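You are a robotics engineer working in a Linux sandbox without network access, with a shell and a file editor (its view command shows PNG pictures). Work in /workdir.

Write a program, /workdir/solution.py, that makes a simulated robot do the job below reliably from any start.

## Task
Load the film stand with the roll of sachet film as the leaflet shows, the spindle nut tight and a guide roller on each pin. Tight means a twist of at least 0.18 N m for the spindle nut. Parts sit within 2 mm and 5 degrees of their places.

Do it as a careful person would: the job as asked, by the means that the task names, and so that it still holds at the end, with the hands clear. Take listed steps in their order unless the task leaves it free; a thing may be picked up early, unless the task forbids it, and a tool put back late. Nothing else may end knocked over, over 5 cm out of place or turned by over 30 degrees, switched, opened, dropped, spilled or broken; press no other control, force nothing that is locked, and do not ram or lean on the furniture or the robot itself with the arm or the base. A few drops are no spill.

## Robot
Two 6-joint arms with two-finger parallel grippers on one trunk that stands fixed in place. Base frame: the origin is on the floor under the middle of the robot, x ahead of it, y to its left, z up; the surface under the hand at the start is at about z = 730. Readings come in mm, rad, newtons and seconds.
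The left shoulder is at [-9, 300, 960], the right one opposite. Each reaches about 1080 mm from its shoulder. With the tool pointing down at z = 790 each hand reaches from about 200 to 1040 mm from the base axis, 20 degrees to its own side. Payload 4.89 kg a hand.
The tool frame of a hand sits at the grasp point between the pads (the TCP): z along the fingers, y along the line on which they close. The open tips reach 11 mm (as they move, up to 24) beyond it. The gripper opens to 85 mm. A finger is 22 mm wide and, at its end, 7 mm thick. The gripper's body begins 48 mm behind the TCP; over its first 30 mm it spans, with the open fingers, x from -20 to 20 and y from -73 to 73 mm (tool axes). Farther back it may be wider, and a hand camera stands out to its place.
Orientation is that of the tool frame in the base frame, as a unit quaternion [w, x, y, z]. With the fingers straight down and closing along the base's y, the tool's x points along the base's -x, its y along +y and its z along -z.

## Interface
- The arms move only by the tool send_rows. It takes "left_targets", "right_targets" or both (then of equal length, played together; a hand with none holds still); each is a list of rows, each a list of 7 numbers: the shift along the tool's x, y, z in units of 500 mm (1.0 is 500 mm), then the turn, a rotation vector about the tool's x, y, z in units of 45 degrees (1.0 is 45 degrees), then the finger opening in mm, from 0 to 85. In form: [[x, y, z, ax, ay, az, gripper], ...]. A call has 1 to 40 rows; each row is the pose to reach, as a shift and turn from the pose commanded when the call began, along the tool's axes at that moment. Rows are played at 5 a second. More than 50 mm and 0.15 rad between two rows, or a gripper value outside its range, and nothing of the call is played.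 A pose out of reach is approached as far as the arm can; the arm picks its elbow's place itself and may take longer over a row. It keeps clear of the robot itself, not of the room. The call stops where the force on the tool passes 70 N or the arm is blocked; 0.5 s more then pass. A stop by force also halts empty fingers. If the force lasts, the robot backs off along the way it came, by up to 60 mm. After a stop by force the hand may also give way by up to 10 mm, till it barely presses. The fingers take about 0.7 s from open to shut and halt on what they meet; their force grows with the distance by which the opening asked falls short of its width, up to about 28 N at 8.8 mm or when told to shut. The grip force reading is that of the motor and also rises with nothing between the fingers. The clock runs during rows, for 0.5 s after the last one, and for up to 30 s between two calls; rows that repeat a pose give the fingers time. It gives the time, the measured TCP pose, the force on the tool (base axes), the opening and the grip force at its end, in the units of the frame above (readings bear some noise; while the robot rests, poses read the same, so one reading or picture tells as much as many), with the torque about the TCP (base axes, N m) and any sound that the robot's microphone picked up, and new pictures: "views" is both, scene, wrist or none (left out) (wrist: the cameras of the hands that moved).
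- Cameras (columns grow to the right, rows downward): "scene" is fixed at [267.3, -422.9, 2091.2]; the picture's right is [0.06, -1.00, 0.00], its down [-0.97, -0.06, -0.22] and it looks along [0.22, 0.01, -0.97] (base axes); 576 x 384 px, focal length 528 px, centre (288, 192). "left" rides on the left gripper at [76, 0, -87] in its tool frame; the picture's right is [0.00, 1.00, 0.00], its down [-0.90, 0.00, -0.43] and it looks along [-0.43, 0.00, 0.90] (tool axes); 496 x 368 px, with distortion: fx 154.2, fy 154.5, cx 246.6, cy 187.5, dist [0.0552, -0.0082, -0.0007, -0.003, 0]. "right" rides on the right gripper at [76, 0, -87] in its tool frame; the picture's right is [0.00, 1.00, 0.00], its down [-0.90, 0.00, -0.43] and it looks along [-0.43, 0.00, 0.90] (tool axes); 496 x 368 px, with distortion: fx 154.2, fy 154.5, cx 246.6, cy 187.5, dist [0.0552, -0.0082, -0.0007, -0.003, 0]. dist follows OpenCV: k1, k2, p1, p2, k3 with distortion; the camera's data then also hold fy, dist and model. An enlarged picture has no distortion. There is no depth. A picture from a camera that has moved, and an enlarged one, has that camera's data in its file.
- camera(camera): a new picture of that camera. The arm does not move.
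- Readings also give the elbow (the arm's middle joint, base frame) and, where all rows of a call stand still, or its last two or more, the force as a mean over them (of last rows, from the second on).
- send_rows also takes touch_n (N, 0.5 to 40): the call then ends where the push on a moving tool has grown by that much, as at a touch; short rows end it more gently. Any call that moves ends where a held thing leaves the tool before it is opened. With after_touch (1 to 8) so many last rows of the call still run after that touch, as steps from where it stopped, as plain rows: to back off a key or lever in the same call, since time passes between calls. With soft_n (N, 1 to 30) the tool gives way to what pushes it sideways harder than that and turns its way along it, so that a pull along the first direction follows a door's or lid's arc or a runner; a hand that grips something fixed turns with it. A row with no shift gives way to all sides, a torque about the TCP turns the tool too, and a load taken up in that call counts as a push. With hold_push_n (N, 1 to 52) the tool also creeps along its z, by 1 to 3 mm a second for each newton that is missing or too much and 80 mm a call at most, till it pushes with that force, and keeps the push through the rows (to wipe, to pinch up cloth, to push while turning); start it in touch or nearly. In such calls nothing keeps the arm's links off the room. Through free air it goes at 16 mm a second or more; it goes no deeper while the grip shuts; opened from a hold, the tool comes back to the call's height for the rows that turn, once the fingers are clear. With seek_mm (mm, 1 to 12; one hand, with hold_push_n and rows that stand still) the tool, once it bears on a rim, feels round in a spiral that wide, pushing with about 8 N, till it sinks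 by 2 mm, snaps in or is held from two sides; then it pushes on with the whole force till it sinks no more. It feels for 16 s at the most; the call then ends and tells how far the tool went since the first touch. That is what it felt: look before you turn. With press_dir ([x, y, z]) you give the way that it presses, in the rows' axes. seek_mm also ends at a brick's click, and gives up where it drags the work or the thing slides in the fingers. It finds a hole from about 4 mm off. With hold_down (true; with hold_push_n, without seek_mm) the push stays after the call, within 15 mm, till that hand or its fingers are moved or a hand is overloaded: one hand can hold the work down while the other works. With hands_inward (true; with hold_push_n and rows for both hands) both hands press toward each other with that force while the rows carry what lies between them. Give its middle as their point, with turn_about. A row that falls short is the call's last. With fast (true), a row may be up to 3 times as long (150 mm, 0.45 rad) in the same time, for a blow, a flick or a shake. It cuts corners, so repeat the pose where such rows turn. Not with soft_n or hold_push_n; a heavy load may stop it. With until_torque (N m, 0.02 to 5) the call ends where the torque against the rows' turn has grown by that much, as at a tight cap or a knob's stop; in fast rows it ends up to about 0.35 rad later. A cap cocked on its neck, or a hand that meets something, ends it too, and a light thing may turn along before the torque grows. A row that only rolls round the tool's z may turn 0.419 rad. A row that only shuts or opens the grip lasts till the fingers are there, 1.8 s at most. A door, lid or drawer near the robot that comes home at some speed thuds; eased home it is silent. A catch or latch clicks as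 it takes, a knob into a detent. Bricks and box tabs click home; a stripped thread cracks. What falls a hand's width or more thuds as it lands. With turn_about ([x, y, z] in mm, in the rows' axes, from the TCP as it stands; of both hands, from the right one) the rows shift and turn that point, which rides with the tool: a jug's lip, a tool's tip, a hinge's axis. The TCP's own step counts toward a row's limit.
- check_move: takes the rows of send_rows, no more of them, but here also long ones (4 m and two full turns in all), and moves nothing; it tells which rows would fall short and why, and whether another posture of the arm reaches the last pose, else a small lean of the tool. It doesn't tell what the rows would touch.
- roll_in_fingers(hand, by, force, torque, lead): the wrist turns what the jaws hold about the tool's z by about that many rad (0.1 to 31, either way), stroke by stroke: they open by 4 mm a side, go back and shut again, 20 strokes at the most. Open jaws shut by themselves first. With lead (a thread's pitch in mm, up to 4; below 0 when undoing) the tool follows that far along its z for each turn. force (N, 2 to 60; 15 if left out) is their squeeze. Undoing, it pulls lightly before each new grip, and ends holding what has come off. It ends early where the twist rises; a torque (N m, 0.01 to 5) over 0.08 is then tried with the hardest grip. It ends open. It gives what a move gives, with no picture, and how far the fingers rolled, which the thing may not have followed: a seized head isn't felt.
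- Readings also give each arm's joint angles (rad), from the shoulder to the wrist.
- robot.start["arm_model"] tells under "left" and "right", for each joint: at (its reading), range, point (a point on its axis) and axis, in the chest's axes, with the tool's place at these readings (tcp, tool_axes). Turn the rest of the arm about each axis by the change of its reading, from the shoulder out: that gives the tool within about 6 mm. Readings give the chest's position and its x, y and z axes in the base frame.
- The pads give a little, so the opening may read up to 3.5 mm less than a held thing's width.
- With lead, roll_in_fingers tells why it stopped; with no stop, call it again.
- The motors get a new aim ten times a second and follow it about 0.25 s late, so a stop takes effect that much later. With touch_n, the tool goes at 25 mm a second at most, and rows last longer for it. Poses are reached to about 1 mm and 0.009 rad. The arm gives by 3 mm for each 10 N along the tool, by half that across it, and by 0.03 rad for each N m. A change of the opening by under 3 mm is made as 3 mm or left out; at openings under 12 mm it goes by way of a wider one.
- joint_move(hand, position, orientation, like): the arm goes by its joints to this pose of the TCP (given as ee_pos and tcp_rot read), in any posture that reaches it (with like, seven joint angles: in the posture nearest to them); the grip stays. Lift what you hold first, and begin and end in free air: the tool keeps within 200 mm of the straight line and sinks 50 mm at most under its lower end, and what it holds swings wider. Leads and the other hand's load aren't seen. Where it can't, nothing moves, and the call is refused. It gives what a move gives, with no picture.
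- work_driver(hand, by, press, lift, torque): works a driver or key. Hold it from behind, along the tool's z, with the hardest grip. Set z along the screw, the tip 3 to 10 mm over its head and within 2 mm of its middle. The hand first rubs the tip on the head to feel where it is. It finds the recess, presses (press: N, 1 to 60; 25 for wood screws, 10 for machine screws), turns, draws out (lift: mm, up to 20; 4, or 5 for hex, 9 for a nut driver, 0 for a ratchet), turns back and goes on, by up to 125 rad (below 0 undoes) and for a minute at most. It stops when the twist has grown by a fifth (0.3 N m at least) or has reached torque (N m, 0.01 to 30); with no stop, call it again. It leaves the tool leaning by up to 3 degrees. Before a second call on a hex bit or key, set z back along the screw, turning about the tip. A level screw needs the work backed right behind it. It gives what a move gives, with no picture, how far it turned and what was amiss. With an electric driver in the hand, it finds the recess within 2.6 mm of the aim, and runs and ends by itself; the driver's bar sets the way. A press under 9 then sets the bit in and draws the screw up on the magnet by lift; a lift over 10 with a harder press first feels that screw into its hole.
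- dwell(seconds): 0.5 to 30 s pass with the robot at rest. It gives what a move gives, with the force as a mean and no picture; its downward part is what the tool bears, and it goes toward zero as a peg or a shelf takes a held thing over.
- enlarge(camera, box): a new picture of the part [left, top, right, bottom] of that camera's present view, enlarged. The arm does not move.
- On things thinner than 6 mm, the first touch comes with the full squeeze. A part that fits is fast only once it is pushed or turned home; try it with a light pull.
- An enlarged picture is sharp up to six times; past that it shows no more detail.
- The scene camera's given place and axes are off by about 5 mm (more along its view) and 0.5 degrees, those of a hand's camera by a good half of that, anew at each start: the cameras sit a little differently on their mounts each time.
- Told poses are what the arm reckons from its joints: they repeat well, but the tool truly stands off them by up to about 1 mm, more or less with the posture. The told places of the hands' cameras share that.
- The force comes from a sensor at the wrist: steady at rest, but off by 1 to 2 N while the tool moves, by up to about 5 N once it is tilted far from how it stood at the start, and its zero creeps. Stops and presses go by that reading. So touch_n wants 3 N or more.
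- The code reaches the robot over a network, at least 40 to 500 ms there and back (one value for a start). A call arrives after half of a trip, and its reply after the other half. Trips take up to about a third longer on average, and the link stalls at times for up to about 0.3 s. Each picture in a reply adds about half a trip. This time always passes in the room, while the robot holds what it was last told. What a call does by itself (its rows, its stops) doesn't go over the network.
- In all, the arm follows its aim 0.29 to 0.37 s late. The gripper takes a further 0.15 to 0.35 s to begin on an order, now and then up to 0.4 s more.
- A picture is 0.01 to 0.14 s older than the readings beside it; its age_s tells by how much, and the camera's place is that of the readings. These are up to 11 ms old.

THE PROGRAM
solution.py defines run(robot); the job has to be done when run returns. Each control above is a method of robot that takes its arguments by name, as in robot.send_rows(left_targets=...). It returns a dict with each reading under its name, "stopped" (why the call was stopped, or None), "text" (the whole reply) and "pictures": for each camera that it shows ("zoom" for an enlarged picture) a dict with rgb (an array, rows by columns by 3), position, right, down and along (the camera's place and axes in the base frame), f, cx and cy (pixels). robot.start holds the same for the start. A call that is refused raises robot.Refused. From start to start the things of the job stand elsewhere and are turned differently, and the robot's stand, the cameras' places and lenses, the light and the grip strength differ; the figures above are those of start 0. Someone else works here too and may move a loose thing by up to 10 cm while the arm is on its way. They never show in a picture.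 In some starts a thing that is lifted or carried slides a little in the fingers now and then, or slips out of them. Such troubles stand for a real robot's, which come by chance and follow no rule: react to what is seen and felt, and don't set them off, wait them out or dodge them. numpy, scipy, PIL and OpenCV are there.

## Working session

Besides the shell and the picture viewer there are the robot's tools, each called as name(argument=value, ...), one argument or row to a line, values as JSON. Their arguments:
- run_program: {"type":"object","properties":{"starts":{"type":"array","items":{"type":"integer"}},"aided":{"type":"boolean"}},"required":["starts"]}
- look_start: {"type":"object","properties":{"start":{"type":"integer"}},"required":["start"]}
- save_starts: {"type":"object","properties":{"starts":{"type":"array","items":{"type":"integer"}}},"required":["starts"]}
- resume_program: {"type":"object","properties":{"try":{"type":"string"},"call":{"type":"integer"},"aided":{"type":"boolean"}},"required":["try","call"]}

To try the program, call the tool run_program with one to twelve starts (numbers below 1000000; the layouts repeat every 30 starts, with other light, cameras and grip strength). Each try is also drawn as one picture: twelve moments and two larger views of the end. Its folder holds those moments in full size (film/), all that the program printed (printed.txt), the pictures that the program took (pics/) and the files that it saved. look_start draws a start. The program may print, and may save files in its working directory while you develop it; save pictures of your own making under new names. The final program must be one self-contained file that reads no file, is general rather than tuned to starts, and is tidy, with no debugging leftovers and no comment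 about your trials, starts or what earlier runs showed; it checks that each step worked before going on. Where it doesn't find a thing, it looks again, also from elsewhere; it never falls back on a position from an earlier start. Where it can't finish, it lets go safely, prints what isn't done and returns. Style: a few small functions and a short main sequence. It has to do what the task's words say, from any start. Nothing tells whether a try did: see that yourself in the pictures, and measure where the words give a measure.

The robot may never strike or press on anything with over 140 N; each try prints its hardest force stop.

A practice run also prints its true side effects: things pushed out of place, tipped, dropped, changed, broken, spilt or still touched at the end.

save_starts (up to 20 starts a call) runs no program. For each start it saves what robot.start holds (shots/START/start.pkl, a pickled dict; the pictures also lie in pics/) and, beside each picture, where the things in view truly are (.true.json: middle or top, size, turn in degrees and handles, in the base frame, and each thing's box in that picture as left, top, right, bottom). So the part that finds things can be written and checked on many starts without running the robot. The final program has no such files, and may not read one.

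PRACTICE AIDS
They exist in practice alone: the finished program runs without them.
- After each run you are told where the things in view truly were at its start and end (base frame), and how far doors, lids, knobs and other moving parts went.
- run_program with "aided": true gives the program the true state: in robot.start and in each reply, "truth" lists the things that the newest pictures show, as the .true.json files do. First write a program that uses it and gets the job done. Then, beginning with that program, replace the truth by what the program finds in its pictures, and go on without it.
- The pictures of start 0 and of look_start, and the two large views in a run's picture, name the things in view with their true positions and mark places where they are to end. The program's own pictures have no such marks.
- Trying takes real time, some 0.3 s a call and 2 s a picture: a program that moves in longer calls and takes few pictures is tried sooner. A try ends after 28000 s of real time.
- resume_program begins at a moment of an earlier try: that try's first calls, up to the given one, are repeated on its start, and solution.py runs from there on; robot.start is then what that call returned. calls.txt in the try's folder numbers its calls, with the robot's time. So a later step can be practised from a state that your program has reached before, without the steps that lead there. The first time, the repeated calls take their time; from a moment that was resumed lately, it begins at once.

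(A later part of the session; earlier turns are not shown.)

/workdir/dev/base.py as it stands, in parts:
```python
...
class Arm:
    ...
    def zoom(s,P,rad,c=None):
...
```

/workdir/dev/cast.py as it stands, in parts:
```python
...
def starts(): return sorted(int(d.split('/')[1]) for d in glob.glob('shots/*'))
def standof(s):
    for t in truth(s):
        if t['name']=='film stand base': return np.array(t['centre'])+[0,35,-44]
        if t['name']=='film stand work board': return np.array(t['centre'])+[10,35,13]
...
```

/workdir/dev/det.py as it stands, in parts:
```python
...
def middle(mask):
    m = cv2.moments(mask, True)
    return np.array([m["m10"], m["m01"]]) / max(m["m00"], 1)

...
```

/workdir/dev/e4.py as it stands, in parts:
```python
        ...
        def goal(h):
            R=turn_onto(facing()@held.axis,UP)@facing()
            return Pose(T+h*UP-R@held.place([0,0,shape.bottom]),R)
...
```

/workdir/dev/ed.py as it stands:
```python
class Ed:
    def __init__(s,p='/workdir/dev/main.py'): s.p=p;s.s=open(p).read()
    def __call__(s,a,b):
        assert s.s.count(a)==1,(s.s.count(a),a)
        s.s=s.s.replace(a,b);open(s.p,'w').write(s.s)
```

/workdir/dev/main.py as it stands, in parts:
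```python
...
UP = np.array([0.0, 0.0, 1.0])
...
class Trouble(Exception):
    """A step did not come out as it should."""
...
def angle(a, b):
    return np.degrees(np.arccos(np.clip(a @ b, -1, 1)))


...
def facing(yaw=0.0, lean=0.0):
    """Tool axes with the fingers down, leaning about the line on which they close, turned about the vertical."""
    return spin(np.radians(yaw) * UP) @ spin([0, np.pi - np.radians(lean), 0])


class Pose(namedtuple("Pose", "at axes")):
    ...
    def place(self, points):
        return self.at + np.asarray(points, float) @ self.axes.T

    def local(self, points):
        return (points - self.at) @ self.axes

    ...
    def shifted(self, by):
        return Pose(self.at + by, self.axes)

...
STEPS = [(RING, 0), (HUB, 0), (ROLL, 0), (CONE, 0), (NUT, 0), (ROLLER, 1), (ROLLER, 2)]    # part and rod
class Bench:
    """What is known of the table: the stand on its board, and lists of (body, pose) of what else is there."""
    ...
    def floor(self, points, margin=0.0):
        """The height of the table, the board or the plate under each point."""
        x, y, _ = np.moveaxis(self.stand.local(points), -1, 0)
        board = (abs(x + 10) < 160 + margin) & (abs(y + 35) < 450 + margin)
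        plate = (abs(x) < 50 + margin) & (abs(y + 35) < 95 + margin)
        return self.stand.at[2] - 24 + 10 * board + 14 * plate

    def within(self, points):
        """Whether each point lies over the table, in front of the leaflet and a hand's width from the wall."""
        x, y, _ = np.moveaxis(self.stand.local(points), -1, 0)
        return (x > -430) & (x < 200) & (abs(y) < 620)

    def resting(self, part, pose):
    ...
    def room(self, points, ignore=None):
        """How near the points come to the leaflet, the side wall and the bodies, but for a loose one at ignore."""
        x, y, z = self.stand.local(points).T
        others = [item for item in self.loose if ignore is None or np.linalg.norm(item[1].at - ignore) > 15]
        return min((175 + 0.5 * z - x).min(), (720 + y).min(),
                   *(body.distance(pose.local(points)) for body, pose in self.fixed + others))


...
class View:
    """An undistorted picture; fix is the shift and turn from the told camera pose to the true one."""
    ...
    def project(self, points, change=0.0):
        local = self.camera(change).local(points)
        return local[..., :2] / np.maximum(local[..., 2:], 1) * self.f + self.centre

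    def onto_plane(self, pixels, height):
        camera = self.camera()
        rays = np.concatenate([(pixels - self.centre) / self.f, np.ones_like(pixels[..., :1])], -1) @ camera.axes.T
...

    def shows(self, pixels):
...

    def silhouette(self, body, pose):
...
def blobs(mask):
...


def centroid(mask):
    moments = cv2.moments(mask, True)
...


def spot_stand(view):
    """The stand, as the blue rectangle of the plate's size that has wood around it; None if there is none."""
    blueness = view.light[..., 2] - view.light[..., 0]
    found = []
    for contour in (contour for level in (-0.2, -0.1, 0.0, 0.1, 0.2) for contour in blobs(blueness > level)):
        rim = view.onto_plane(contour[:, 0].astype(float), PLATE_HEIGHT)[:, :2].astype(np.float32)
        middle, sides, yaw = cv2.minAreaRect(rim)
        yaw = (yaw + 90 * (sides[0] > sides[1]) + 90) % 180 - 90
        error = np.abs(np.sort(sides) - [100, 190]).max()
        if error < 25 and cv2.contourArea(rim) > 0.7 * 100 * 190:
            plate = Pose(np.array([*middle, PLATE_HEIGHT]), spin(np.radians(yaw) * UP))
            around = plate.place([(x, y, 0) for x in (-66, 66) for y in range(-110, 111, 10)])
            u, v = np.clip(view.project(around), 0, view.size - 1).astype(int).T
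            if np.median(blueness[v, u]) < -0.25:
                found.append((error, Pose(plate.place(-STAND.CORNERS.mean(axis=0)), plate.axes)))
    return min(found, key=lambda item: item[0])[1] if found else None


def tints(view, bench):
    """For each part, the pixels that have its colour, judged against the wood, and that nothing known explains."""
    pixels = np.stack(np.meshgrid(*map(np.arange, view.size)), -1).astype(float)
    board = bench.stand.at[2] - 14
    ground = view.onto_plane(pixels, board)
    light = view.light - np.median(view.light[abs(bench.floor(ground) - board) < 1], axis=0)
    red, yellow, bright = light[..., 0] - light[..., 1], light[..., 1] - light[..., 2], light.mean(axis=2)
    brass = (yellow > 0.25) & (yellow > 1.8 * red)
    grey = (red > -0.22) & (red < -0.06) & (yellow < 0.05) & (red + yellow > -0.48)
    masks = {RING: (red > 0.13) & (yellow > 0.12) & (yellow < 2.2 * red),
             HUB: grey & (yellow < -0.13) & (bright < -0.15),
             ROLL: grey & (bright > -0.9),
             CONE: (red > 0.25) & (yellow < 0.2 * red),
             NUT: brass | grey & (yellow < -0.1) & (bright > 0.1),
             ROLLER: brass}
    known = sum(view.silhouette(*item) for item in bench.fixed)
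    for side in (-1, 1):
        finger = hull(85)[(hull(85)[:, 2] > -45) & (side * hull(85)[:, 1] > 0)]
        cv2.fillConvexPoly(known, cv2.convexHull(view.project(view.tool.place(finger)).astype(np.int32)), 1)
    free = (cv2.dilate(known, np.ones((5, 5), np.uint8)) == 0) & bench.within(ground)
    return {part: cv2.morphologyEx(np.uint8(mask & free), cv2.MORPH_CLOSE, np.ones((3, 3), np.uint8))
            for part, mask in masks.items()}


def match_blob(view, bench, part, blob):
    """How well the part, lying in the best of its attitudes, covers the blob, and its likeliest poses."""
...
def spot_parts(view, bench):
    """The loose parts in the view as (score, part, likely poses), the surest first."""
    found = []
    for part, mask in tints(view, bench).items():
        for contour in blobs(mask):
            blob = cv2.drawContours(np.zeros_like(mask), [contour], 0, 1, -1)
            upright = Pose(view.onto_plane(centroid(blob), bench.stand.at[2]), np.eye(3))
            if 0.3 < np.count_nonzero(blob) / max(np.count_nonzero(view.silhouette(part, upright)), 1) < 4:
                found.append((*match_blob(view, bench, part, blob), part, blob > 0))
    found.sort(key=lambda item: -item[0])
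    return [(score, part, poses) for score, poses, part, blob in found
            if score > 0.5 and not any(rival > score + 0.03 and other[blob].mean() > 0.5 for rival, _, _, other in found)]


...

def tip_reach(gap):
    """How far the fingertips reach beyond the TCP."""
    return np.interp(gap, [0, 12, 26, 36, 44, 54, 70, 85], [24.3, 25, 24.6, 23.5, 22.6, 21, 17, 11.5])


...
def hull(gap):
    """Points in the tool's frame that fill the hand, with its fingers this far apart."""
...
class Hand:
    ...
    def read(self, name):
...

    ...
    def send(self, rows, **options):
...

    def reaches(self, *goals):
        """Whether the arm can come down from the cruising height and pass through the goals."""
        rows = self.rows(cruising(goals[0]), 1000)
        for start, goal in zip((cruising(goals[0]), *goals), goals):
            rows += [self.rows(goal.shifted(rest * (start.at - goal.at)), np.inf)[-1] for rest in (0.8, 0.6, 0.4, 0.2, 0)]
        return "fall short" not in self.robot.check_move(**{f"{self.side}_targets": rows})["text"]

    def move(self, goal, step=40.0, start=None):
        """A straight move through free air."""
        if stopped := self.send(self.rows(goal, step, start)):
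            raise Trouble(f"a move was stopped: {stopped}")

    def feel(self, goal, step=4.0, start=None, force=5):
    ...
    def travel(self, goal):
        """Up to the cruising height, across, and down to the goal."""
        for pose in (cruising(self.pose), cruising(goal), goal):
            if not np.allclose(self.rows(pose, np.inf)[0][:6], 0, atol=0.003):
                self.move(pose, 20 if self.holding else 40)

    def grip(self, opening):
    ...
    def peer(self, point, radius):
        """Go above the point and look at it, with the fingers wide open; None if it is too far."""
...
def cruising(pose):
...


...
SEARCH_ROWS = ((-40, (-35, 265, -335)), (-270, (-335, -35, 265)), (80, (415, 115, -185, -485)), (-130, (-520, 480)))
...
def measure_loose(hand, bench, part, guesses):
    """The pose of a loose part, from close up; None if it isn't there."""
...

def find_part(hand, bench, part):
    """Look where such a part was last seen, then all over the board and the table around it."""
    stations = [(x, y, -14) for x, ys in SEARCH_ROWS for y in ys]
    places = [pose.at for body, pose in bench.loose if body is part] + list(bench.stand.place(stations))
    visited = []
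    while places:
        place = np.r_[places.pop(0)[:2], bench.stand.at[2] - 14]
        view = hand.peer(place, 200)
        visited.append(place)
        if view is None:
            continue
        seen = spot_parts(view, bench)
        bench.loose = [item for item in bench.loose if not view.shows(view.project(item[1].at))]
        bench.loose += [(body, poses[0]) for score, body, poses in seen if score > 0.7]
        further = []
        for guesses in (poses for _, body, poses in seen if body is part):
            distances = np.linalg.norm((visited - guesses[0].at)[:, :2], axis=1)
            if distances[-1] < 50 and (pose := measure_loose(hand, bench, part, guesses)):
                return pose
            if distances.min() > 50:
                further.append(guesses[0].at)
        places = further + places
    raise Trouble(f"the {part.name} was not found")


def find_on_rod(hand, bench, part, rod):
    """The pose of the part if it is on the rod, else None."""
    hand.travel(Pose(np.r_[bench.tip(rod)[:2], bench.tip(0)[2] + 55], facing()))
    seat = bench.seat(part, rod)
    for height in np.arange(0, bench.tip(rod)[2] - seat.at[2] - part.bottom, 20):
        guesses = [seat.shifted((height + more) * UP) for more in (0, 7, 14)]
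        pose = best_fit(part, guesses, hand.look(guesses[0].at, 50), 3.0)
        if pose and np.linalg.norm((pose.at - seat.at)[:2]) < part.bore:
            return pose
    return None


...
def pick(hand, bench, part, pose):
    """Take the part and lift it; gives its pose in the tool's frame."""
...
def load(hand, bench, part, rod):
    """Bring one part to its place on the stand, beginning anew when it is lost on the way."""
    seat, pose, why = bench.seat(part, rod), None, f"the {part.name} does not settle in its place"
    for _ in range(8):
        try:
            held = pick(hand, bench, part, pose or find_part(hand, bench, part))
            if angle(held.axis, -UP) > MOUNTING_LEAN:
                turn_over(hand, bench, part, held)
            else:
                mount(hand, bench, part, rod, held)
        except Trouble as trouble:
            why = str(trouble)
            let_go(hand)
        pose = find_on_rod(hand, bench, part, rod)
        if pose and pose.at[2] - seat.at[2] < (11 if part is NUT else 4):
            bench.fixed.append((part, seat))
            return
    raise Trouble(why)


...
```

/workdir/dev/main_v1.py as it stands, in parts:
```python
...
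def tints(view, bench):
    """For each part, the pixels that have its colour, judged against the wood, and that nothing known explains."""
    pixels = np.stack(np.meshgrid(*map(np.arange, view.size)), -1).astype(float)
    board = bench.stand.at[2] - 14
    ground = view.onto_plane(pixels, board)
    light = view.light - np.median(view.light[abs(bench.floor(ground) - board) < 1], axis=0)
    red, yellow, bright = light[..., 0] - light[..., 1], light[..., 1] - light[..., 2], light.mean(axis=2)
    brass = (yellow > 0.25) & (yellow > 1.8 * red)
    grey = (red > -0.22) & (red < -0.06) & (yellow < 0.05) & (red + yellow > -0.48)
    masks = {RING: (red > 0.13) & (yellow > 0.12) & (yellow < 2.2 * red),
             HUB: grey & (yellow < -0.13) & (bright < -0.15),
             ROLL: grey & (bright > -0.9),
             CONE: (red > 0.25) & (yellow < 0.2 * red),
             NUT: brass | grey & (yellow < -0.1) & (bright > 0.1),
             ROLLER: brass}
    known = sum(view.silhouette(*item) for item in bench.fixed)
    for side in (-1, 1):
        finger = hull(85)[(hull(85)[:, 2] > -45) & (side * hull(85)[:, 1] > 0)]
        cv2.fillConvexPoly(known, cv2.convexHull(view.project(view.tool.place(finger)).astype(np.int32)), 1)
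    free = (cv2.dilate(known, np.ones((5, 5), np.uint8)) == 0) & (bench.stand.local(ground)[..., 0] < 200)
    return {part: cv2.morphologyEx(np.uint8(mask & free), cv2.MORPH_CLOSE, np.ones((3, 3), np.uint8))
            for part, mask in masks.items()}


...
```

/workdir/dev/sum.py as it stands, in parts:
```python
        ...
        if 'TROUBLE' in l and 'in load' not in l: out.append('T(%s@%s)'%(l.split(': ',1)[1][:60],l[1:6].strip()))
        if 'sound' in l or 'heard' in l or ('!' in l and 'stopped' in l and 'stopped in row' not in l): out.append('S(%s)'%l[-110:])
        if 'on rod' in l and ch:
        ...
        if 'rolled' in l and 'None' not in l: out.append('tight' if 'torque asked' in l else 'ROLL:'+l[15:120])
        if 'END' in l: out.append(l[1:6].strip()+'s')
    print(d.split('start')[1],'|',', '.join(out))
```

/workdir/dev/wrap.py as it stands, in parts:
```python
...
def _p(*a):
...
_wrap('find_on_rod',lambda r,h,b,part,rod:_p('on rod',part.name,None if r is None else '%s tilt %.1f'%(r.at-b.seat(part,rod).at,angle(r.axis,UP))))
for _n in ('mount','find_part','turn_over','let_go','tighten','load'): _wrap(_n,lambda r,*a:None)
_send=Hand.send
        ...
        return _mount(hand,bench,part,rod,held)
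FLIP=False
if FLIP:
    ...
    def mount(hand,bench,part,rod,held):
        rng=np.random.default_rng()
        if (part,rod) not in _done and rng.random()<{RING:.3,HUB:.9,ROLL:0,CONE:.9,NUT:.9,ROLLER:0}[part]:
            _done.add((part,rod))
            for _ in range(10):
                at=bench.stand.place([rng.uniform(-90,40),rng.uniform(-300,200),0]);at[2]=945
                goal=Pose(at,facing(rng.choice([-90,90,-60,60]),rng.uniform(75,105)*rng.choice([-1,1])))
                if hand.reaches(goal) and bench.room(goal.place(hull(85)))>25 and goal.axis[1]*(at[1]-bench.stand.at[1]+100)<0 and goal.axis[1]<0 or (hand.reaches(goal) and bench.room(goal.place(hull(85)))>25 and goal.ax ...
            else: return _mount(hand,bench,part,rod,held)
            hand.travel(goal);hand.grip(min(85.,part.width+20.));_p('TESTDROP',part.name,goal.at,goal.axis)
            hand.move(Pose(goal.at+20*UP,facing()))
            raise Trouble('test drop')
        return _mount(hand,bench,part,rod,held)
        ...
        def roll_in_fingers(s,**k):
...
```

```bash
cd /workdir && python3 - <<'E'
import sys;sys.path.insert(0,'dev')
from ed import Ed
rep=Ed()
rep('''        return "fall short" not in self.robot.check_move(**{f"{self.side}_targets": rows})["text"]

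    def move(self, goal, step=40.0, start=None):
        """A straight move through free air."""
        if stopped := self.send(self.rows(goal, step, start)):
            raise Trouble(f"a move was stopped: {stopped}")
''','''        return self.can_play(rows)

    def move(self, goal, step=40.0, start=None):
        """A straight move through free air."""
        rows = self.rows(goal, step, start)
        if np.abs(rows[-1][:6]).max() > 0.003 and (stopped := self.send(rows)):
            raise Trouble(f"a move was stopped: {stopped}")

    def swing(self, goal):
        """A move by the joints, into the posture most like the plain one."""
        x, y, z, w = Rotation.from_matrix(goal.axes).as_quat().tolist()
        self.reply = self.robot.joint_move(hand=self.side, position=goal.at.tolist(), orientation=[w, x, y, z],
                                           like=PLAIN_POSTURE)
''')
rep('''    def reaches(self, *goals):
''','''    def can_play(self, rows):
        return "fall short" not in self.robot.check_move(**{f"{self.side}_targets": rows})["text"]

    def reaches(self, *goals):
''')
rep('''        """Up to the cruising height, across, and down to the goal."""
        for pose in (cruising(self.pose), cruising(goal), goal):
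            if not np.allclose(self.rows(pose, np.inf)[0][:6], 0, atol=0.003):
                self.move(pose, 20 if self.holding else 40)
''','''        """Up to the cruising height, across (by the joints, if no straight way leads there) and down to the goal."""
        step = 20 if self.holding else 40
        self.move(cruising(self.pose), step)
        if self.can_play(self.rows(cruising(goal), step)):
            self.move(cruising(goal), step)
        else:
            self.move(self.pose.shifted(60 * UP), step)
            self.swing(cruising(goal).shifted(60 * UP))
        self.move(goal, step)
''')
rep('''def tip_reach(gap):''','''PLAIN_POSTURE = [0.0, 0.2, 0.0, 1.8, 2.0, 1.57, 0.0]    # joint angles: elbow up, fingers down, wrist mid-range


def tip_reach(gap):''')
rep('''(-0.2, -0.1, 0.0, 0.1, 0.2) for contour''','''np.arange(-0.3, 0.4, 0.1) for contour''')
rep('''            around = plate.place([(x, y, 0) for x in (-66, 66) for y in range(-110, 111, 10)])
            u, v = np.clip(view.project(around), 0, view.size - 1).astype(int).T
            if np.median(blueness[v, u]) < -0.25:
''','''            strips = plate.place([[(side * x, y, 0) for side in (-1, 1) for y in range(-80, 81, 10)] for x in (30, 66)])
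            u, v = np.clip(view.project(strips), 0, view.size - 1).astype(int).T
            on, beside = np.median(blueness[v, u], axis=0)
            if 0.45 < on - beside < 0.9:
''')
rep('''"""The stand, as the blue rectangle of the plate's size that has wood around it; None if there is none."""''','''"""The stand, as the rectangle of the plate's size that is bluer than the wood around it; None if there is none."""''')
E
cat > dev/tstand.py <<'E'
import sys,glob,json,pickle,numpy as np,cv2
sys.path.insert(0,'dev')
from main import *
from cast import *
n=bad=0;miss=[]
for s in starts():
    st=pickle.load(open(f'shots/{s}/start.pkl','rb'));at=standof(s)
    r=spot_stand(View(st['pictures']['scene']))
    if r is None: miss.append(s)
    elif at is not None and np.linalg.norm((r.at-at)[:2])>30: print('wrong',s,r.at,at)
print('scene misses',len(miss),miss)
for d in sorted(glob.glob('runs/0[12]*')):
    z=sorted(glob.glob(d+'/pics/*zoom.json'))
    if not z or int(d[5:8])<15: continue
    j=json.load(open(z[0]));j['rgb']=cv2.imread(z[0][:-4]+'png')[...,::-1];r=spot_stand(View(j))
    print(d[5:],None if r is None else r.at[:2].round(),end=' | ')
E
python3 dev/tstand.py; cat > solution.py <<'E'
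import numpy as np
def run(robot):
    for k in range(3):
        r=robot.roll_in_fingers(hand="right",by=22,force=15,lead=1.25,torque=0.25)
        print([l for l in r["text"].split("\n") if not l.startswith(("left","chest"))])
E
python3 - <<'E'
import pickle,cv2,numpy as np
T=[]
for n in (28,30,35,36):
    d=pickle.load(open('/workdir/runs/020_start144/sp_%03d.pkl'%n,'rb'));T.append((255*(d[0]['rgb']/255.)**.7).astype(np.uint8)[...,::-1])
cv2.imwrite('/workdir/dev/m.png',np.vstack([np.hstack(T[:2]),np.hstack(T[2:])]))
E
```

```text
wrong 1079 [105.70442294 -13.01282768 754.        ] [ 635. -375.  754.]
scene misses 7 [0, 20, 1026, 1041, 1052, 1056, 1067]
016_start0 [ 640. -376.] | 017_start63 [ 632. -376.] | 017_start68 [ 636. -371.] | 017_start71 [ 883. -426.] | 017_start74 [ 636. -325.] | 017_start82 [ 636. -324.] | 017_start85 [ 687. -473.] | 018_start100 [ 636. -378.] | 018_start102 [ 684. -373.] | 018_start103 [ 636. -379.] | 018_start104 [ 636. -323.] | 018_start108 [ 631. -376.] | 018_start91 [ 685. -372.] | 018_start92 [ 636. -427.] | 018_start94 [ 638. -428.] | 018_start95 [ 685. -376.] | 018_start96 [ 736. -373.] | 018_start97 [ 636. -325.] | 018_start99 [ 634. -380.] | 019_start134 [ 637. -324.] | 019_start135 [ 635. -429.] | 019_start136 [ 638. -428.] | 019_start137 [ 635. -329.] | 019_start138 [ 635. -371.] | 019_start139 [ 638. -374.] | 020_start140 [ 636. -374.] | 020_start141 [ 634. -373.] | 020_start143 [ 630. -325.] | 020_start144 [ 686. -375.] | 020_start146 [ 686. -376.] | 020_start147 [ 634. -425.] | 
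```

resume_program(
  try="020_start141",
  call=474,
)

```text
start 141: the program ran to its end; ended at 863 s after 3 calls; force stops 0; side effects: none; picture: runs/027_start141/film.png
truly, at the start (base frame, mm): cork brake ring middle [558.0, -113.0, 744.0], turned -21.0 degrees; flanged hub middle [644.0, -172.0, 750.0], turned 144.0 degrees; film roll middle [701.0, -625.0, 771.0], turned -22.0 degrees; clamping cone middle [667.0, -701.0, 750.0], turned 104.0 degrees; guide roller middle [728.0, -381.0, 771.0], turned -51.0 degrees; guide roller middle [528.0, -317.0, 771.0], turned -174.0 degrees; spindle nut middle [630.0, -635.0, 748.0], turned -74.0 degrees; film stand base middle [635.0, -410.0, 798.0], turned -90.0 degrees; film stand work board middle [625.0, -410.0, 741.0], turned -90.0 degrees
truly, at the end (base frame, mm): cork brake ring middle [635.0, -375.0, 758.0], turned -13.0 degrees; flanged hub middle [635.0, -375.0, 772.0], turned 57.0 degrees; film roll middle [636.0, -375.0, 797.0], turned -22.0 degrees; clamping cone middle [635.0, -375.0, 827.0], turned 144.0 degrees; guide roller middle [728.0, -381.0, 771.0], turned -51.0 degrees; guide roller middle [528.0, -317.0, 771.0], turned -174.0 degrees; spindle nut middle [635.0, -375.0, 846.0], turned -171.0 degrees; film stand base middle [635.0, -410.0, 798.0], turned -90.0 degrees; film stand work board middle [625.0, -410.0, 741.0], turned -90.0 degrees; film stand leaflet middle [897.0, -410.0, 863.0], turned -90.0 degrees; kitchen scale tare button middle [564.0, 395.0, 779.0], slid to -0.0 (shut 0.0, open 2.0); kitchen scale middle [650.0, 450.0, 769.0], turned -90.0 degrees
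truly, parts that move: kitchen scale tare button slides from 0 (shut) to 2 (open) mm: -0 at the start, -0 to -0 on the way, -0 at the end
['t: 725.1', 'right_ee_pos: [635.4, -374.9, 868.0]', 'right_tcp_rot: [0.001, 0.173, 0.985, -0.001]', 'right_wrist_force: [-0.3, 0.3, 0.6]', 'right_mean force: [0.03, -0.03, 0.21]', 'right_moment: [-0.09, -0.03, 0.0]', 'right_finger_gap: 42.0', 'right_grip_force: 0.1', 'right_joint angles: [-0.155, 0.375, 0.0, 1.874, 2.25, 1.573, 0.192]', 'right_elbow: [214.9, -436.9, 1356.0]', 'fingers rolled: 3.438', 'strokes: 4', 'stopped: the twist at the wrist rose to the torque asked for']
['t: 793.3', 'right_ee_pos: [635.0, -374.7, 866.8]', 'right_tcp_rot: [0.001, 0.934, 0.358, -0.001]', 'right_wrist_force: [0.6, 0.0, -0.2]', 'right_mean force: [0.31, -0.09, 0.07]', 'right_moment: [0.03, 0.07, 0.02]', 'right_finger_gap: 42.0', 'right_grip_force: 0.0', 'right_joint angles: [-0.154, 0.377, 0.0, 1.873, 2.248, 1.574, 2.255]', 'right_elbow: [215.8, -437.1, 1355.0]', 'fingers rolled: 11.519', 'strokes: 8', 'stopped: the twist at the wrist rose to the torque asked for']
['t: 863.4', 'right_ee_pos: [634.8, -374.4, 865.7]', 'right_tcp_rot: [0.002, 0.313, 0.95, -0.003]', 'right_wrist_force: [0.1, -0.1, 0.2]', 'right_mean force: [0.17, -0.15, 0.13]', 'right_moment: [0.02, 0.01, 0.01]', 'right_finger_gap: 42.3', 'right_grip_force: 0.0', 'right_joint angles: [-0.154, 0.377, 0.0, 1.876, 2.255, 1.576, 0.483]', 'right_elbow: [215.8, -437.1, 1355.0]', 'fingers rolled: 7.645', 'strokes: 7']
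```

View /workdir/dev/m.png

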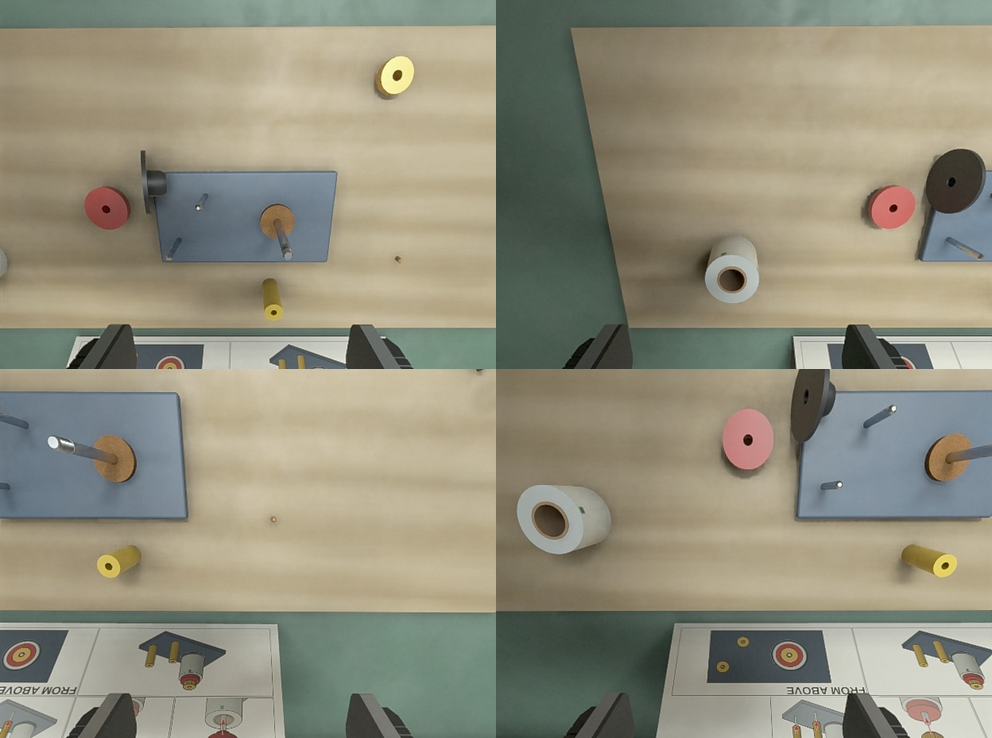

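```bash
cd /workdir && cat > dev/thub.py <<'E'
import sys,pickle,numpy as np,cv2
sys.path.insert(0,'dev')
from main import *
P={p.name:p for p,_ in STEPS}
def ld(f):
    pic,fix,stand,fx=pickle.load(open(f,'rb'));b=Bench(Pose(*stand));b.fixed+=[(P[n],Pose(*p)) for n,p in fx];return View(pic,fix),b
if __name__=='__main__':
  for n,pts in ((30,[(450,170),(465,195),(445,195)]),(36,[(312,20),(310,50),(330,30)]),(28,[(157,182),(143,170),(146,200)])):
    v,b=ld('runs/020_start144/sp_%03d.pkl'%n)
    px=np.stack(np.meshgrid(*map(np.arange,v.size)),-1).astype(float);g=v.onto_plane(px,b.stand.at[2]-14)
    L=v.light-np.median(v.light[abs(b.floor(g)-(b.stand.at[2]-14))<1],axis=0)
    for u,w in pts: l=L[w,u];print(n,u,w,'red %.2f yellow %.2f bright %.2f'%(l[0]-l[1],l[1]-l[2],l.mean()))
E
python3 dev/thub.py
```

```text
30 450 170 red 0.00 yellow -0.02 bright -1.41
30 465 195 red 0.11 yellow -0.09 bright -1.48
30 445 195 red 0.08 yellow -0.07 bright -1.46
36 312 20 red 0.02 yellow 0.01 bright -1.16
36 310 50 red 0.02 yellow 0.00 bright -1.14
36 330 30 red -0.16 yellow -0.25 bright -0.76
28 157 182 red -0.14 yellow -0.28 bright -0.70
28 143 170 red -0.13 yellow -0.22 bright -1.06
28 146 200 red -0.11 yellow -0.21 bright -1.46
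```

```bash
cd /workdir && cat > dev/tsurv.py <<'E'
import sys,glob,pickle,numpy as np,re,json
sys.path.insert(0,'dev')
from multiprocessing import Pool
import main as M
from thub import ld
def f(p):
    v,b=ld(p);return p,[(q.name,round(sc,2),g[0].at.round().tolist(),round(M.angle(g[0].axis,M.UP))) for sc,q,g in M.spot_parts(v,b)]
if __name__=='__main__':
    F=sorted(glob.glob('runs/01[78]*/sp_*.pkl'))[::2]+sorted(glob.glob('runs/020_start144/sp_0[23]*.pkl'))
    with Pool(4) as P: json.dump(dict(P.map(f,F)),open(sys.argv[1],'w'))
E
nproc; time python3 dev/tsurv.py dev/sv_a.json; python3 - <<'E'
import sys;sys.path.insert(0,'dev')
from ed import Ed
rep=Ed()
rep('''HUB: grey & (yellow < -0.13) & (bright < -0.15),''','''HUB: grey & (yellow < -0.13) & (bright < -0.15) | (abs(red) < 0.2) & (abs(yellow) < 0.3) & (bright < -1.05),''')
rep('''        if error < 25 and cv2.contourArea(rim) > 0.7 * 100 * 190:''','''        if error < 25 and cv2.contourArea(rim) > 0.7 * 100 * 190 and middle[0] > 350:''')
E
python3 dev/tsurv.py dev/sv_b.json; python3 - <<'E'
import json
a,b=json.load(open('/workdir/dev/sv_a.json')),json.load(open('/workdir/dev/sv_b.json'))
n=0
for k in a:
    x=[i for i in a[k] if i not in b[k]];y=[i for i in b[k] if i not in a[k]]
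    if (x or y) and not(len(x)==len(y)==1 and abs(x[0][1]-y[0][1])<.06 and x[0][3]==y[0][3]): print(k[5:],x,'->',y)
print(len(a))
E
```

```text
2
018_start102/sp_065.pkl [] -> [['flanged hub', 0.57, [678.0, -511.0, 771.0], 65]]
018_start92/sp_002.pkl [['flanged hub', 0.91, [661.0, -199.0, 750.0], 0]] -> [['flanged hub', 1.0, [661.0, -198.0, 750.0], 0]]
020_start144/sp_030.pkl [] -> [['flanged hub', 0.86, [650.0, -494.0, 764.0], 0]]
020_start144/sp_036.pkl [] -> [['flanged hub', 0.79, [650.0, -500.0, 786.0], 65]]
135
real	0m42.373s
user	1m20.985s
sys	0m0.511s
```

```bash
cd /workdir && python3 - <<'E'
import sys;sys.path.insert(0,'dev')
from ed import Ed
rep=Ed()
rep('''    def within(self, points):
        """Whether each point lies over the table, in front of the leaflet and a hand's width from the wall."""
        x, y, _ = np.moveaxis(self.stand.local(points), -1, 0)
        return (x > -430) & (x < 200) & (abs(y) < 620)
''','''    def within(self, point):
        """Whether the point lies over the table, in front of the leaflet and a hand's width from the wall."""
        x, y, _ = self.stand.local(point)
        return -430 < x < 165 and abs(y) < 620
''')
rep('''& bench.within(ground)''','''& (bench.stand.local(ground)[..., 0] < 200)''')
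rep('''    return [(score, part, poses) for score, poses, part, blob in found
            if score > 0.5 and not any(''','''    return [(score, part, poses) for score, poses, part, blob in found if score > 0.5 and bench.within(poses[0].at)
            and not any(''')
s=rep.s
a=s.index('def find_part');b=s.index('def find_on_rod')
rep(s[a:b],'''def survey(hand, bench, place):
    """Look down on the place and note what lies around it; gives the parts seen, as spot_parts does."""
    view = hand.peer(np.r_[place, bench.stand.at[2] - 14], 200)
    if view is None:
        return []
    seen = spot_parts(view, bench)
    bench.loose = [item for item in bench.loose if not view.shows(view.project(item[1].at))]
    bench.loose += [(part, poses[0]) for score, part, poses in seen if score > 0.7]
    return seen


def find_part(hand, bench, part):
    """Look where such a part was last seen, then all over the table, then once more from other places."""
    for shift in (0, 40):
        stations = bench.stand.place([(x + shift, y + 2 * shift, 0) for x, ys in SEARCH_ROWS for y in ys])
        places, visited = [pose.at for body, pose in bench.loose if body is part] + list(stations), []
        while places:
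            visited.append(places.pop(0)[:2])
            further = []
            for guesses in (poses for _, body, poses in survey(hand, bench, visited[-1]) if body is part):
                distances = np.linalg.norm(visited - guesses[0].at[:2], axis=1)
                if distances[-1] < 50 and (pose := measure_loose(hand, bench, part, guesses)):
                    return pose
                if distances.min() > 50:
                    further.append(guesses[0].at)
            places = further + places
    raise Trouble(f"the {part.name} was not found")


''')
rep('''        try:
            held = pick(hand, bench, part, pose or find_part(hand, bench, part))
''','''        pose = pose or find_part(hand, bench, part)
        try:
            held = pick(hand, bench, part, pose)
''')
w=Ed('dev/wrap.py')
w('''for _n in ('mount',''','''_swing=Hand.swing
def _swing2(self,goal):
    j=self.read('joint angles');_swing(self,goal);_p('SWING',j.round(2).tolist(),'->',self.read('joint angles').round(2).tolist(),self.reply['stopped'])
Hand.swing=_swing2
for _n in ('mount',''')
w('''            hand.move(Pose(goal.at+20*UP,facing()))
''','')
w("at[2]=945","at[2]=905")
w('''            hand.travel(goal);''','''            if bench.room(goal.place(hull(85)))<25: return _mount(hand,bench,part,rod,held)
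            hand.travel(goal);''')
s=open('dev/sum.py').read().replace("        if 'END' in l","        if 'SWING' in l: out.append('SWING')\n        if 'set down' in l: out.append('setdown')\n        if 'TESTDROP' in l: out.append('DROP')\n        if 'END' in l").replace("if 'sound' in l or 'heard' in l or ('!' in l and 'stopped' in l and 'stopped in row' not in l): out.append('S(%s)'%l[-110:])","if 'heard' in l: out.append('thud')\n        if 'stops so far' in l and 'FORCESTOP' not in out: out.append('FORCESTOP')")
open('dev/sum.py','w').write(s)
E
cat dev/main.py dev/wrap.py | sed 's/^FLIP=False/FLIP=True/' > solution.py && python3 -c "import solution" && rm -f log.txt
```

```text
(no output)
```

run_program(
  starts=[146,143,148,149,150,161],
)

```text
start 146: the program ran to its end; ended at 534 s after 359 calls; force stops 0; side effects: none; picture: runs/028_start146/film.png
truly, at the start (base frame, mm): cork brake ring middle [556.0, -137.0, 744.0], turned 54.0 degrees; flanged hub middle [735.0, -126.0, 750.0], turned -132.0 degrees; film roll middle [786.0, -527.0, 771.0], turned 152.0 degrees; clamping cone middle [544.0, -620.0, 750.0], turned -81.0 degrees; guide roller middle [823.0, -432.0, 771.0], turned 106.0 degrees; guide roller middle [633.0, -236.0, 771.0], turned 60.0 degrees; spindle nut middle [563.0, -501.0, 748.0], turned -2.0 degrees; film stand base middle [685.0, -410.0, 798.0], turned -90.0 degrees; film stand work board middle [675.0, -410.0, 741.0], turned -90.0 degrees
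truly, at the end (base frame, mm): cork brake ring middle [685.0, -375.0, 758.0], turned 58.0 degrees; flanged hub middle [685.0, -375.0, 772.0], turned -131.0 degrees; film roll middle [686.0, -375.0, 797.0], turned 152.0 degrees; clamping cone middle [685.0, -376.0, 827.0], turned -81.0 degrees; guide roller middle [707.0, -482.0, 785.0], turned 105.0 degrees; guide roller middle [659.0, -450.0, 785.0], turned 90.0 degrees; spindle nut middle [685.0, -375.0, 846.0], turned -16.0 degrees; film stand base middle [685.0, -410.0, 798.0], turned -90.0 degrees; film stand work board middle [675.0, -410.0, 741.0], turned -90.0 degrees; kitchen scale tare button middle [614.0, 395.0, 779.0], slid to -0.0 (shut 0.0, open 2.0)
truly, parts that move: kitchen scale tare button slides from 0 (shut) to 2 (open) mm: -0 at the start, -0 to -0 on the way, -0 at the end
The film stand is loaded.

start 143: the program ran to its end; ended at 210 s after 191 calls; force stops 0; side effects: none; picture: runs/028_start143/film.png
truly, at the start (base frame, mm): cork brake ring middle [486.0, 23.0, 744.0], turned 123.0 degrees; flanged hub middle [737.0, -110.0, 750.0], turned -85.0 degrees; film roll middle [535.0, -352.0, 771.0], turned -159.0 degrees; clamping cone middle [728.0, -537.0, 750.0], turned 31.0 degrees; guide roller middle [771.0, -294.0, 771.0], turned -14.0 degrees; guide roller middle [520.0, -269.0, 771.0], turned 50.0 degrees; spindle nut middle [625.0, -525.0, 748.0], turned -113.0 degrees; film stand base middle [635.0, -360.0, 798.0], turned -90.0 degrees; film stand work board middle [625.0, -360.0, 741.0], turned -90.0 degrees
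truly, at the end (base frame, mm): cork brake ring middle [603.0, -335.0, 772.0], turned -163.0 degrees; flanged hub middle [737.0, -110.0, 750.0], turned -85.0 degrees; film roll middle [535.0, -352.0, 771.0], turned -159.0 degrees; clamping cone middle [728.0, -537.0, 750.0], turned 31.0 degrees; guide roller middle [771.0, -294.0, 771.0], turned -14.0 degrees; guide roller middle [520.0, -269.0, 771.0], turned 50.0 degrees; spindle nut middle [625.0, -525.0, 748.0], turned -113.0 degrees; kitchen scale tare button middle [564.0, 445.0, 779.0], slid to -0.0 (shut 0.0, open 2.0); kitchen scale middle [650.0, 500.0, 769.0], turned -90.0 degrees; jar lid middle [890.0, 430.0, 869.0], turned -90.0 degrees; bean jar middle [890.0, 430.0, 816.0], turned -90.0 degrees
truly, parts that move: kitchen scale tare button slides from 0 (shut) to 2 (open) mm: -0 at the start, -0 to -0 on the way, -0 at the end
Not done: brake ring, flanged hub, film roll, clamping cone, spindle nut, guide roller, guide roller (the brake ring was not found).

start 148: the program ran to its end; ended at 342 s after 333 calls; force stops 0; side effects: film cone on the floor; picture: runs/028_start148/film.png
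truly, at the start (base frame, mm): cork brake ring middle [558.0, -121.0, 744.0], turned 57.0 degrees; flanged hub middle [781.0, -135.0, 750.0], turned -102.0 degrees; film roll middle [555.0, -386.0, 771.0], turned -148.0 degrees; clamping cone middle [566.0, -503.0, 750.0], turned -11.0 degrees; guide roller middle [809.0, -355.0, 771.0], turned -109.0 degrees; guide roller middle [474.0, -292.0, 740.0], turned 90.0 degrees; spindle nut middle [635.0, -769.0, 748.0], turned -54.0 degrees
truly, at the end (base frame, mm): cork brake ring middle [685.0, -375.0, 758.0], turned 57.0 degrees; flanged hub middle [685.0, -375.0, 772.0], turned -87.0 degrees; film roll middle [686.0, -375.0, 797.0], turned -147.0 degrees; clamping cone middle [-439.0, -986.0, 10.0], turned 43.0 degrees; guide roller middle [809.0, -355.0, 771.0], turned -109.0 degrees; guide roller middle [474.0, -292.0, 740.0], turned 90.0 degrees; spindle nut middle [635.0, -769.0, 748.0], turned -54.0 degrees; kitchen scale tare button middle [614.0, 395.0, 779.0], slid to -0.0 (shut 0.0, open 2.0); kitchen scale middle [700.0, 450.0, 769.0], turned -90.0 degrees; jar lid middle [940.0, 380.0, 869.0], turned -90.0 degrees; bean jar middle [940.0, 380.0, 816.0], turned -90.0 degrees
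truly, parts that move: kitchen scale tare button slides from 0 (shut) to 2 (open) mm: -0 at the start, -0 to -0 on the way, -0 at the end
Not done: clamping cone, spindle nut, guide roller, guide roller (the clamping cone was not found).

start 149: the program ran to its end; ended at 605 s after 464 calls; force stops 0; side effects: none; picture: runs/028_start149/film.png
truly, at the start (base frame, mm): cork brake ring middle [473.0, -61.0, 744.0], turned 114.0 degrees; flanged hub middle [658.0, -68.0, 750.0], turned 136.0 degrees; film roll middle [609.0, -773.0, 771.0], turned -89.0 degrees; clamping cone middle [467.0, -471.0, 750.0], turned 56.0 degrees; guide roller middle [774.0, -196.0, 771.0], turned -40.0 degrees; guide roller middle [586.0, 17.0, 771.0], turned -56.0 degrees; spindle nut middle [555.0, -480.0, 748.0], turned 5.0 degrees; film stand base middle [635.0, -410.0, 798.0], turned -90.0 degrees; film stand work board middle [625.0, -410.0, 741.0], turned -90.0 degrees
truly, at the end (base frame, mm): cork brake ring middle [635.0, -375.0, 758.0], turned 115.0 degrees; flanged hub middle [635.0, -375.0, 772.0], turned -164.0 degrees; clamping cone middle [635.0, -375.0, 827.0], turned 56.0 degrees; guide roller middle [774.0, -196.0, 771.0], turned -40.0 degrees; guide roller middle [586.0, 17.0, 771.0], turned -56.0 degrees; spindle nut middle [566.0, -207.0, 754.0], turned -178.0 degrees; kitchen scale tare button middle [564.0, 395.0, 779.0], slid to -0.0 (shut 0.0, open 2.0); kitchen scale middle [650.0, 450.0, 769.0], turned -90.0 degrees; jar lid middle [890.0, 380.0, 869.0], turned -90.0 degrees; bean jar middle [890.0, 380.0, 816.0], turned -90.0 degrees
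truly, parts that move: kitchen scale tare button slides from 0 (shut) to 2 (open) mm: -0 at the start, -0 to -0 on the way, -0 at the end
Not done: spindle nut, guide roller, guide roller (the spindle nut was not found).

start 150: the program ran to its end; ended at 205 s after 184 calls; force stops 0; side effects: none; picture: runs/028_start150/film.png
truly, at the start (base frame, mm): cork brake ring middle [495.0, -167.0, 744.0], turned 96.0 degrees; flanged hub middle [688.0, -134.0, 750.0], turned -106.0 degrees; film roll middle [566.0, -657.0, 771.0], turned 176.0 degrees; clamping cone middle [662.0, -699.0, 750.0], turned 70.0 degrees; guide roller middle [743.0, -278.0, 771.0], turned 5.0 degrees; guide roller middle [558.0, -225.0, 771.0], turned -74.0 degrees; spindle nut middle [732.0, -504.0, 748.0], turned -53.0 degrees; film stand base middle [635.0, -410.0, 798.0], turned -90.0 degrees; film stand work board middle [625.0, -410.0, 741.0], turned -90.0 degrees; film stand leaflet middle [907.0, -398.0, 863.0], turned -90.0 degrees
truly, at the end (base frame, mm): cork brake ring middle [639.0, -496.0, 772.0], turned 28.0 degrees; flanged hub middle [688.0, -134.0, 750.0], turned -106.0 degrees; film roll middle [566.0, -657.0, 771.0], turned 176.0 degrees; clamping cone middle [662.0, -699.0, 750.0], turned 70.0 degrees; guide roller middle [743.0, -278.0, 771.0], turned 5.0 degrees; guide roller middle [558.0, -225.0, 771.0], turned -74.0 degrees; spindle nut middle [732.0, -504.0, 748.0], turned -53.0 degrees; kitchen scale tare button middle [564.0, 395.0, 779.0], slid to -0.0 (shut 0.0, open 2.0); kitchen scale middle [650.0, 450.0, 769.0], turned -90.0 degrees; jar lid middle [890.0, 380.0, 869.0], turned -90.0 degrees; bean jar middle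 [890.0, 380.0, 816.0], turned -90.0 degrees
truly, parts that move: kitchen scale tare button slides from 0 (shut) to 2 (open) mm: -0 at the start, -0 to -0 on the way, -0 at the end
Not done: brake ring, flanged hub, film roll, clamping cone, spindle nut, guide roller, guide roller (the brake ring was not found).

start 161: the program ran to its end; ended at 517 s after 378 calls; force stops 0; side effects: none; picture: runs/028_start161/film.png
truly, at the start (base frame, mm): cork brake ring middle [790.0, -189.0, 744.0], turned 1.0 degrees; flanged hub middle [919.0, -182.0, 750.0], turned 91.0 degrees; film roll middle [733.0, -398.0, 771.0], turned 64.0 degrees; clamping cone middle [934.0, -740.0, 750.0], turned 33.0 degrees; guide roller middle [873.0, -83.0, 771.0], turned 101.0 degrees; guide roller middle [808.0, -246.0, 771.0], turned 126.0 degrees; spindle nut middle [764.0, -470.0, 748.0], turned 42.0 degrees
truly, at the end (base frame, mm): cork brake ring middle [885.0, -425.0, 758.0], turned 37.0 degrees; flanged hub middle [885.0, -425.0, 772.0], turned 91.0 degrees; film roll middle [885.0, -426.0, 797.0], turned 63.0 degrees; clamping cone middle [885.0, -425.0, 827.0], turned 33.0 degrees; guide roller middle [859.0, -500.0, 785.0], turned 131.0 degrees; guide roller middle [907.0, -532.0, 785.0], turned 121.0 degrees; spindle nut middle [885.0, -425.0, 846.0], turned 24.0 degrees; film stand base middle [885.0, -460.0, 798.0], turned -90.0 degrees; film stand work board middle [875.0, -460.0, 741.0], turned -90.0 degrees
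truly, parts that move: kitchen scale tare button slides from 0 (shut) to 2 (open) mm: -0 at the start, -0 to -0 on the way, -0 at the end
The film stand is loaded.
```

```bash
cd /workdir && python3 dev/sum.py 028 | cut -c1-700; for s in 143 150 149; do sed -n '/TESTDROP/,$p' runs/028_start$s/log.txt | tail -42 | grep -E "survey|fit|set down" | cut -c1-200 | head -14; echo; done
```

```text
143 | DROP, T(the brake ring was not found@210), 210s
146 | ring z0.7, hub x2 z0.7, roll z1.1, cone z0.3, nut z8.9, tight, roller z2.2, roller z1.5, 534s
148 | ring z0.5, thud, DROP, hub z0.3, roll z1., thud, DROP, thud, T(the clamping cone was not found@342), 342s
149 | ring z0.4, thud, DROP, hub z0.4, thud, T(a move was stopped: stopped in row 5 (right hand): the held @228), roll z0.8, thud, DROP, cone z-0.3, thud, DROP, T(the spindle nut was not found@605), 605s
150 | thud, DROP, T(the brake ring was not found@204), 204s
161 | ring z-0.1, hub z0.2, roll z0.5, cone slid2 z0.1, nut z8.3, tight, roller z1.3, roller slid3 z1.3, 517s
[   80]    fit#6 brake ring None 
[   80]    fit#7 brake ring None 
[   80]    fit#8 brake ring None 
[   80]    fit#9 brake ring None 
[   80]    fit#10 brake ring None 
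[   80]    fit#11 brake ring None 
[   86]    survey#12 nut 1.02 [ 626 -526  748] t0; roll 1.02 [ 535 -352  771] t0; roller 0.97 [ 773 -294  771] t0; cone 0.95 [ 728 -538  750] t0; roller 0.94 [ 521 -269  771] t0; hub 0.93 [ 738 -110  
[   92]    survey#13 hub 1.01 [ 738 -111  750] t0; nut 0.91 [ 520 -269  754] t90; nut 0.60 [ 766 -292  754] t90; nut 0.56 [484  49 754] t90
[   99]    survey#14 cone 1.01 [ 729 -537  750] t0; nut 1.00 [ 626 -526  748] t0
[  103]    survey#15 nut 0.84 [ 619 -531  752] t42; roll 0.65 [ 513 -372  780] t42
[  108]    survey#16 roller 0.98 [ 522 -269  771] t0; roll 0.95 [ 539 -352  771] t0
[  113]    survey#17 roll 0.67 [ 514 -335  780] t42; nut 0.65 [ 522 -273  754] t90
[  118]    survey#18 hub 0.99 [ 738 -111  750] t0
[  123]    survey#19 roller 0.99 [ 772 -295  771] t0; hub 0.96 [ 738 -110  750] t0; ring 0.88 [ 603 -336  772] t65

[   74]    fit#6 brake ring None 
[   74]    fit#7 brake ring None 
[   74]    fit#8 brake ring None 
[   74]    fit#9 brake ring None 
[   74]    fit#10 brake ring None 
[   74]    fit#11 brake ring None 
[   80]    survey#12 roller 0.97 [ 557 -223  770] t0; nut 0.94 [ 732 -504  748] t0; hub 0.92 [ 667 -159  770] t90; ring 0.79 [ 639 -497  771] t90; roller 0.76 [ 734 -282  772] t20; cone 0.72 [ 665 -68
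[   84]    survey#13 cone 1.04 [ 662 -699  750] t0; roller 1.01 [ 744 -276  770] t0; nut 0.97 [ 731 -504  750] t20; roll 0.97 [ 565 -659  770] t0
[   90]    survey#14 roller 0.96 [ 558 -226  770] t0; hub 0.95 [ 689 -134  750] t0; roller 0.84 [ 740 -277  770] t0; roll 0.51 [ 797 -210  770] t42
[   97]    survey#15 cone 1.02 [ 663 -699  750] t0; roll 0.97 [ 567 -654  770] t0; nut 0.97 [ 732 -504  748] t0; ring 0.68 [ 636 -496  771] t90
[  100]    survey#16 roll 0.77 [ 563 -653  770] t0
[  104]    survey#17 
[  108]    survey#18 roller 0.75 [ 554 -222  770] t0
[  112]    survey#19 hub 0.98 [ 688 -134  750] t0

[  405]    fit#62 spindle nut [ 556.6 -480.5  748.8] tilt 9.7 agr 0.90 d [0.6 0.5 1.3]
[  405]    fit#63 spindle nut [ 555.9 -480.5  752.8] tilt 170.1 agr 0.69 d [-0.7 -0.   3.9]
[  412]    fit#64 spindle nut [ 554.7 -480.5  749. ] tilt 1.0 agr 0.72 d [-1.9 -0.1  1.5]
[  412]    fit#65 spindle nut None 
[  440]    fit#66 spindle nut None 
[  445]    survey#67 nut 0.94 [ 565 -204  753] t90; nut 0.68 [ 770 -196  754] t65
[  450]    survey#68 roller 0.99 [587  19 770] t0; roller 0.90 [ 775 -195  770] t0; roll 0.53 [ 791 -269  779] t42
[  454]    survey#69 roller 1.01 [ 776 -196  770] t0
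[  458]    survey#70 roller 0.98 [587  18 770] t0; roller 0.92 [ 774 -195  770] t0; nut 0.82 [ 566 -207  753] t90
[  465]    survey#71 
[  471]    survey#72 
[  475]    survey#73 
[  478]    survey#74 nut 0.75 [587  15 754] t65
[  484]    survey#75 roller 1.00 [587  17 770] t0; nut 0.92 [ 567 -206  750] t20
```

```bash
cd /workdir && cat > dev/showtint.py <<'E'
import sys,pickle,numpy as np,cv2
sys.path.insert(0,'dev')
from main import *
from thub import ld,P
T=[]
for a in sys.argv[1:]:
    f,name=a.split(':');v,b=ld(f);part=[p for n,p in P.items() if n.endswith(name)][0]
    im=(255*(v.rgb/255.)**.7).astype(np.uint8)[...,::-1].copy();m=tints(v,b)[part]
    im2=im.copy();im2[m>0]=(255,0,255)
    out=[]
    for c in blobs(m):
        blob=cv2.drawContours(np.zeros_like(m),[c],0,1,-1);up=Pose(v.onto_plane(centroid(blob),b.stand.at[2]),np.eye(3))
        r=np.count_nonzero(blob)/max(np.count_nonzero(v.silhouette(part,up)),1)
        if r>.1: sc,g=match_blob(v,b,part,blob);out.append((round(r,2),round(sc,2),g[0].at.round().tolist(),round(angle(g[0].axis,UP))))
    print(a,out)
    T.append(np.hstack([im,im2]))
while len(T)%2:T.append(0*T[0])
cv2.imwrite('dev/m.png',np.vstack([np.hstack(T[i:i+2]) for i in range(0,len(T),2)]))
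E
python3 dev/showtint.py runs/028_start143/sp_012.pkl:ring runs/028_start143/sp_020.pkl:ring runs/028_start150/sp_013.pkl:ring runs/028_start149/sp_068.pkl:nut
```

```text
runs/028_start143/sp_012.pkl:ring [(np.float64(0.24), np.float64(0.63), [603.0, -335.0, 772.0], 90)]
runs/028_start143/sp_020.pkl:ring [(np.float64(0.75), np.float64(0.86), [603.0, -335.0, 772.0], 90)]
runs/028_start150/sp_013.pkl:ring [(np.float64(0.27), np.float64(0.66), [638.0, -497.0, 772.0], 90), (np.float64(0.2), np.float64(0.44), [556.0, -679.0, 757.0], 90)]
runs/028_start149/sp_068.pkl:nut [(np.float64(0.12), np.float64(0.28), [822.0, -219.0, 743.0], 90), (np.float64(2.71), np.float64(0.35), [817.0, -288.0, 738.0], 0), (np.float64(1.11), np.float64(0.62), [789.0, -195.0, 748.0], 0), (np.float64(1.37), np.float64(0.55), [593.0, 35.0, 748.0], 0), (np.float64(0.24), np.float64(0.37), [574.0, -207.0, 753.0], 90), (np.float64(1.8), np.float64(0.34), [484.0, -54.0, 748.0], 0)]
```

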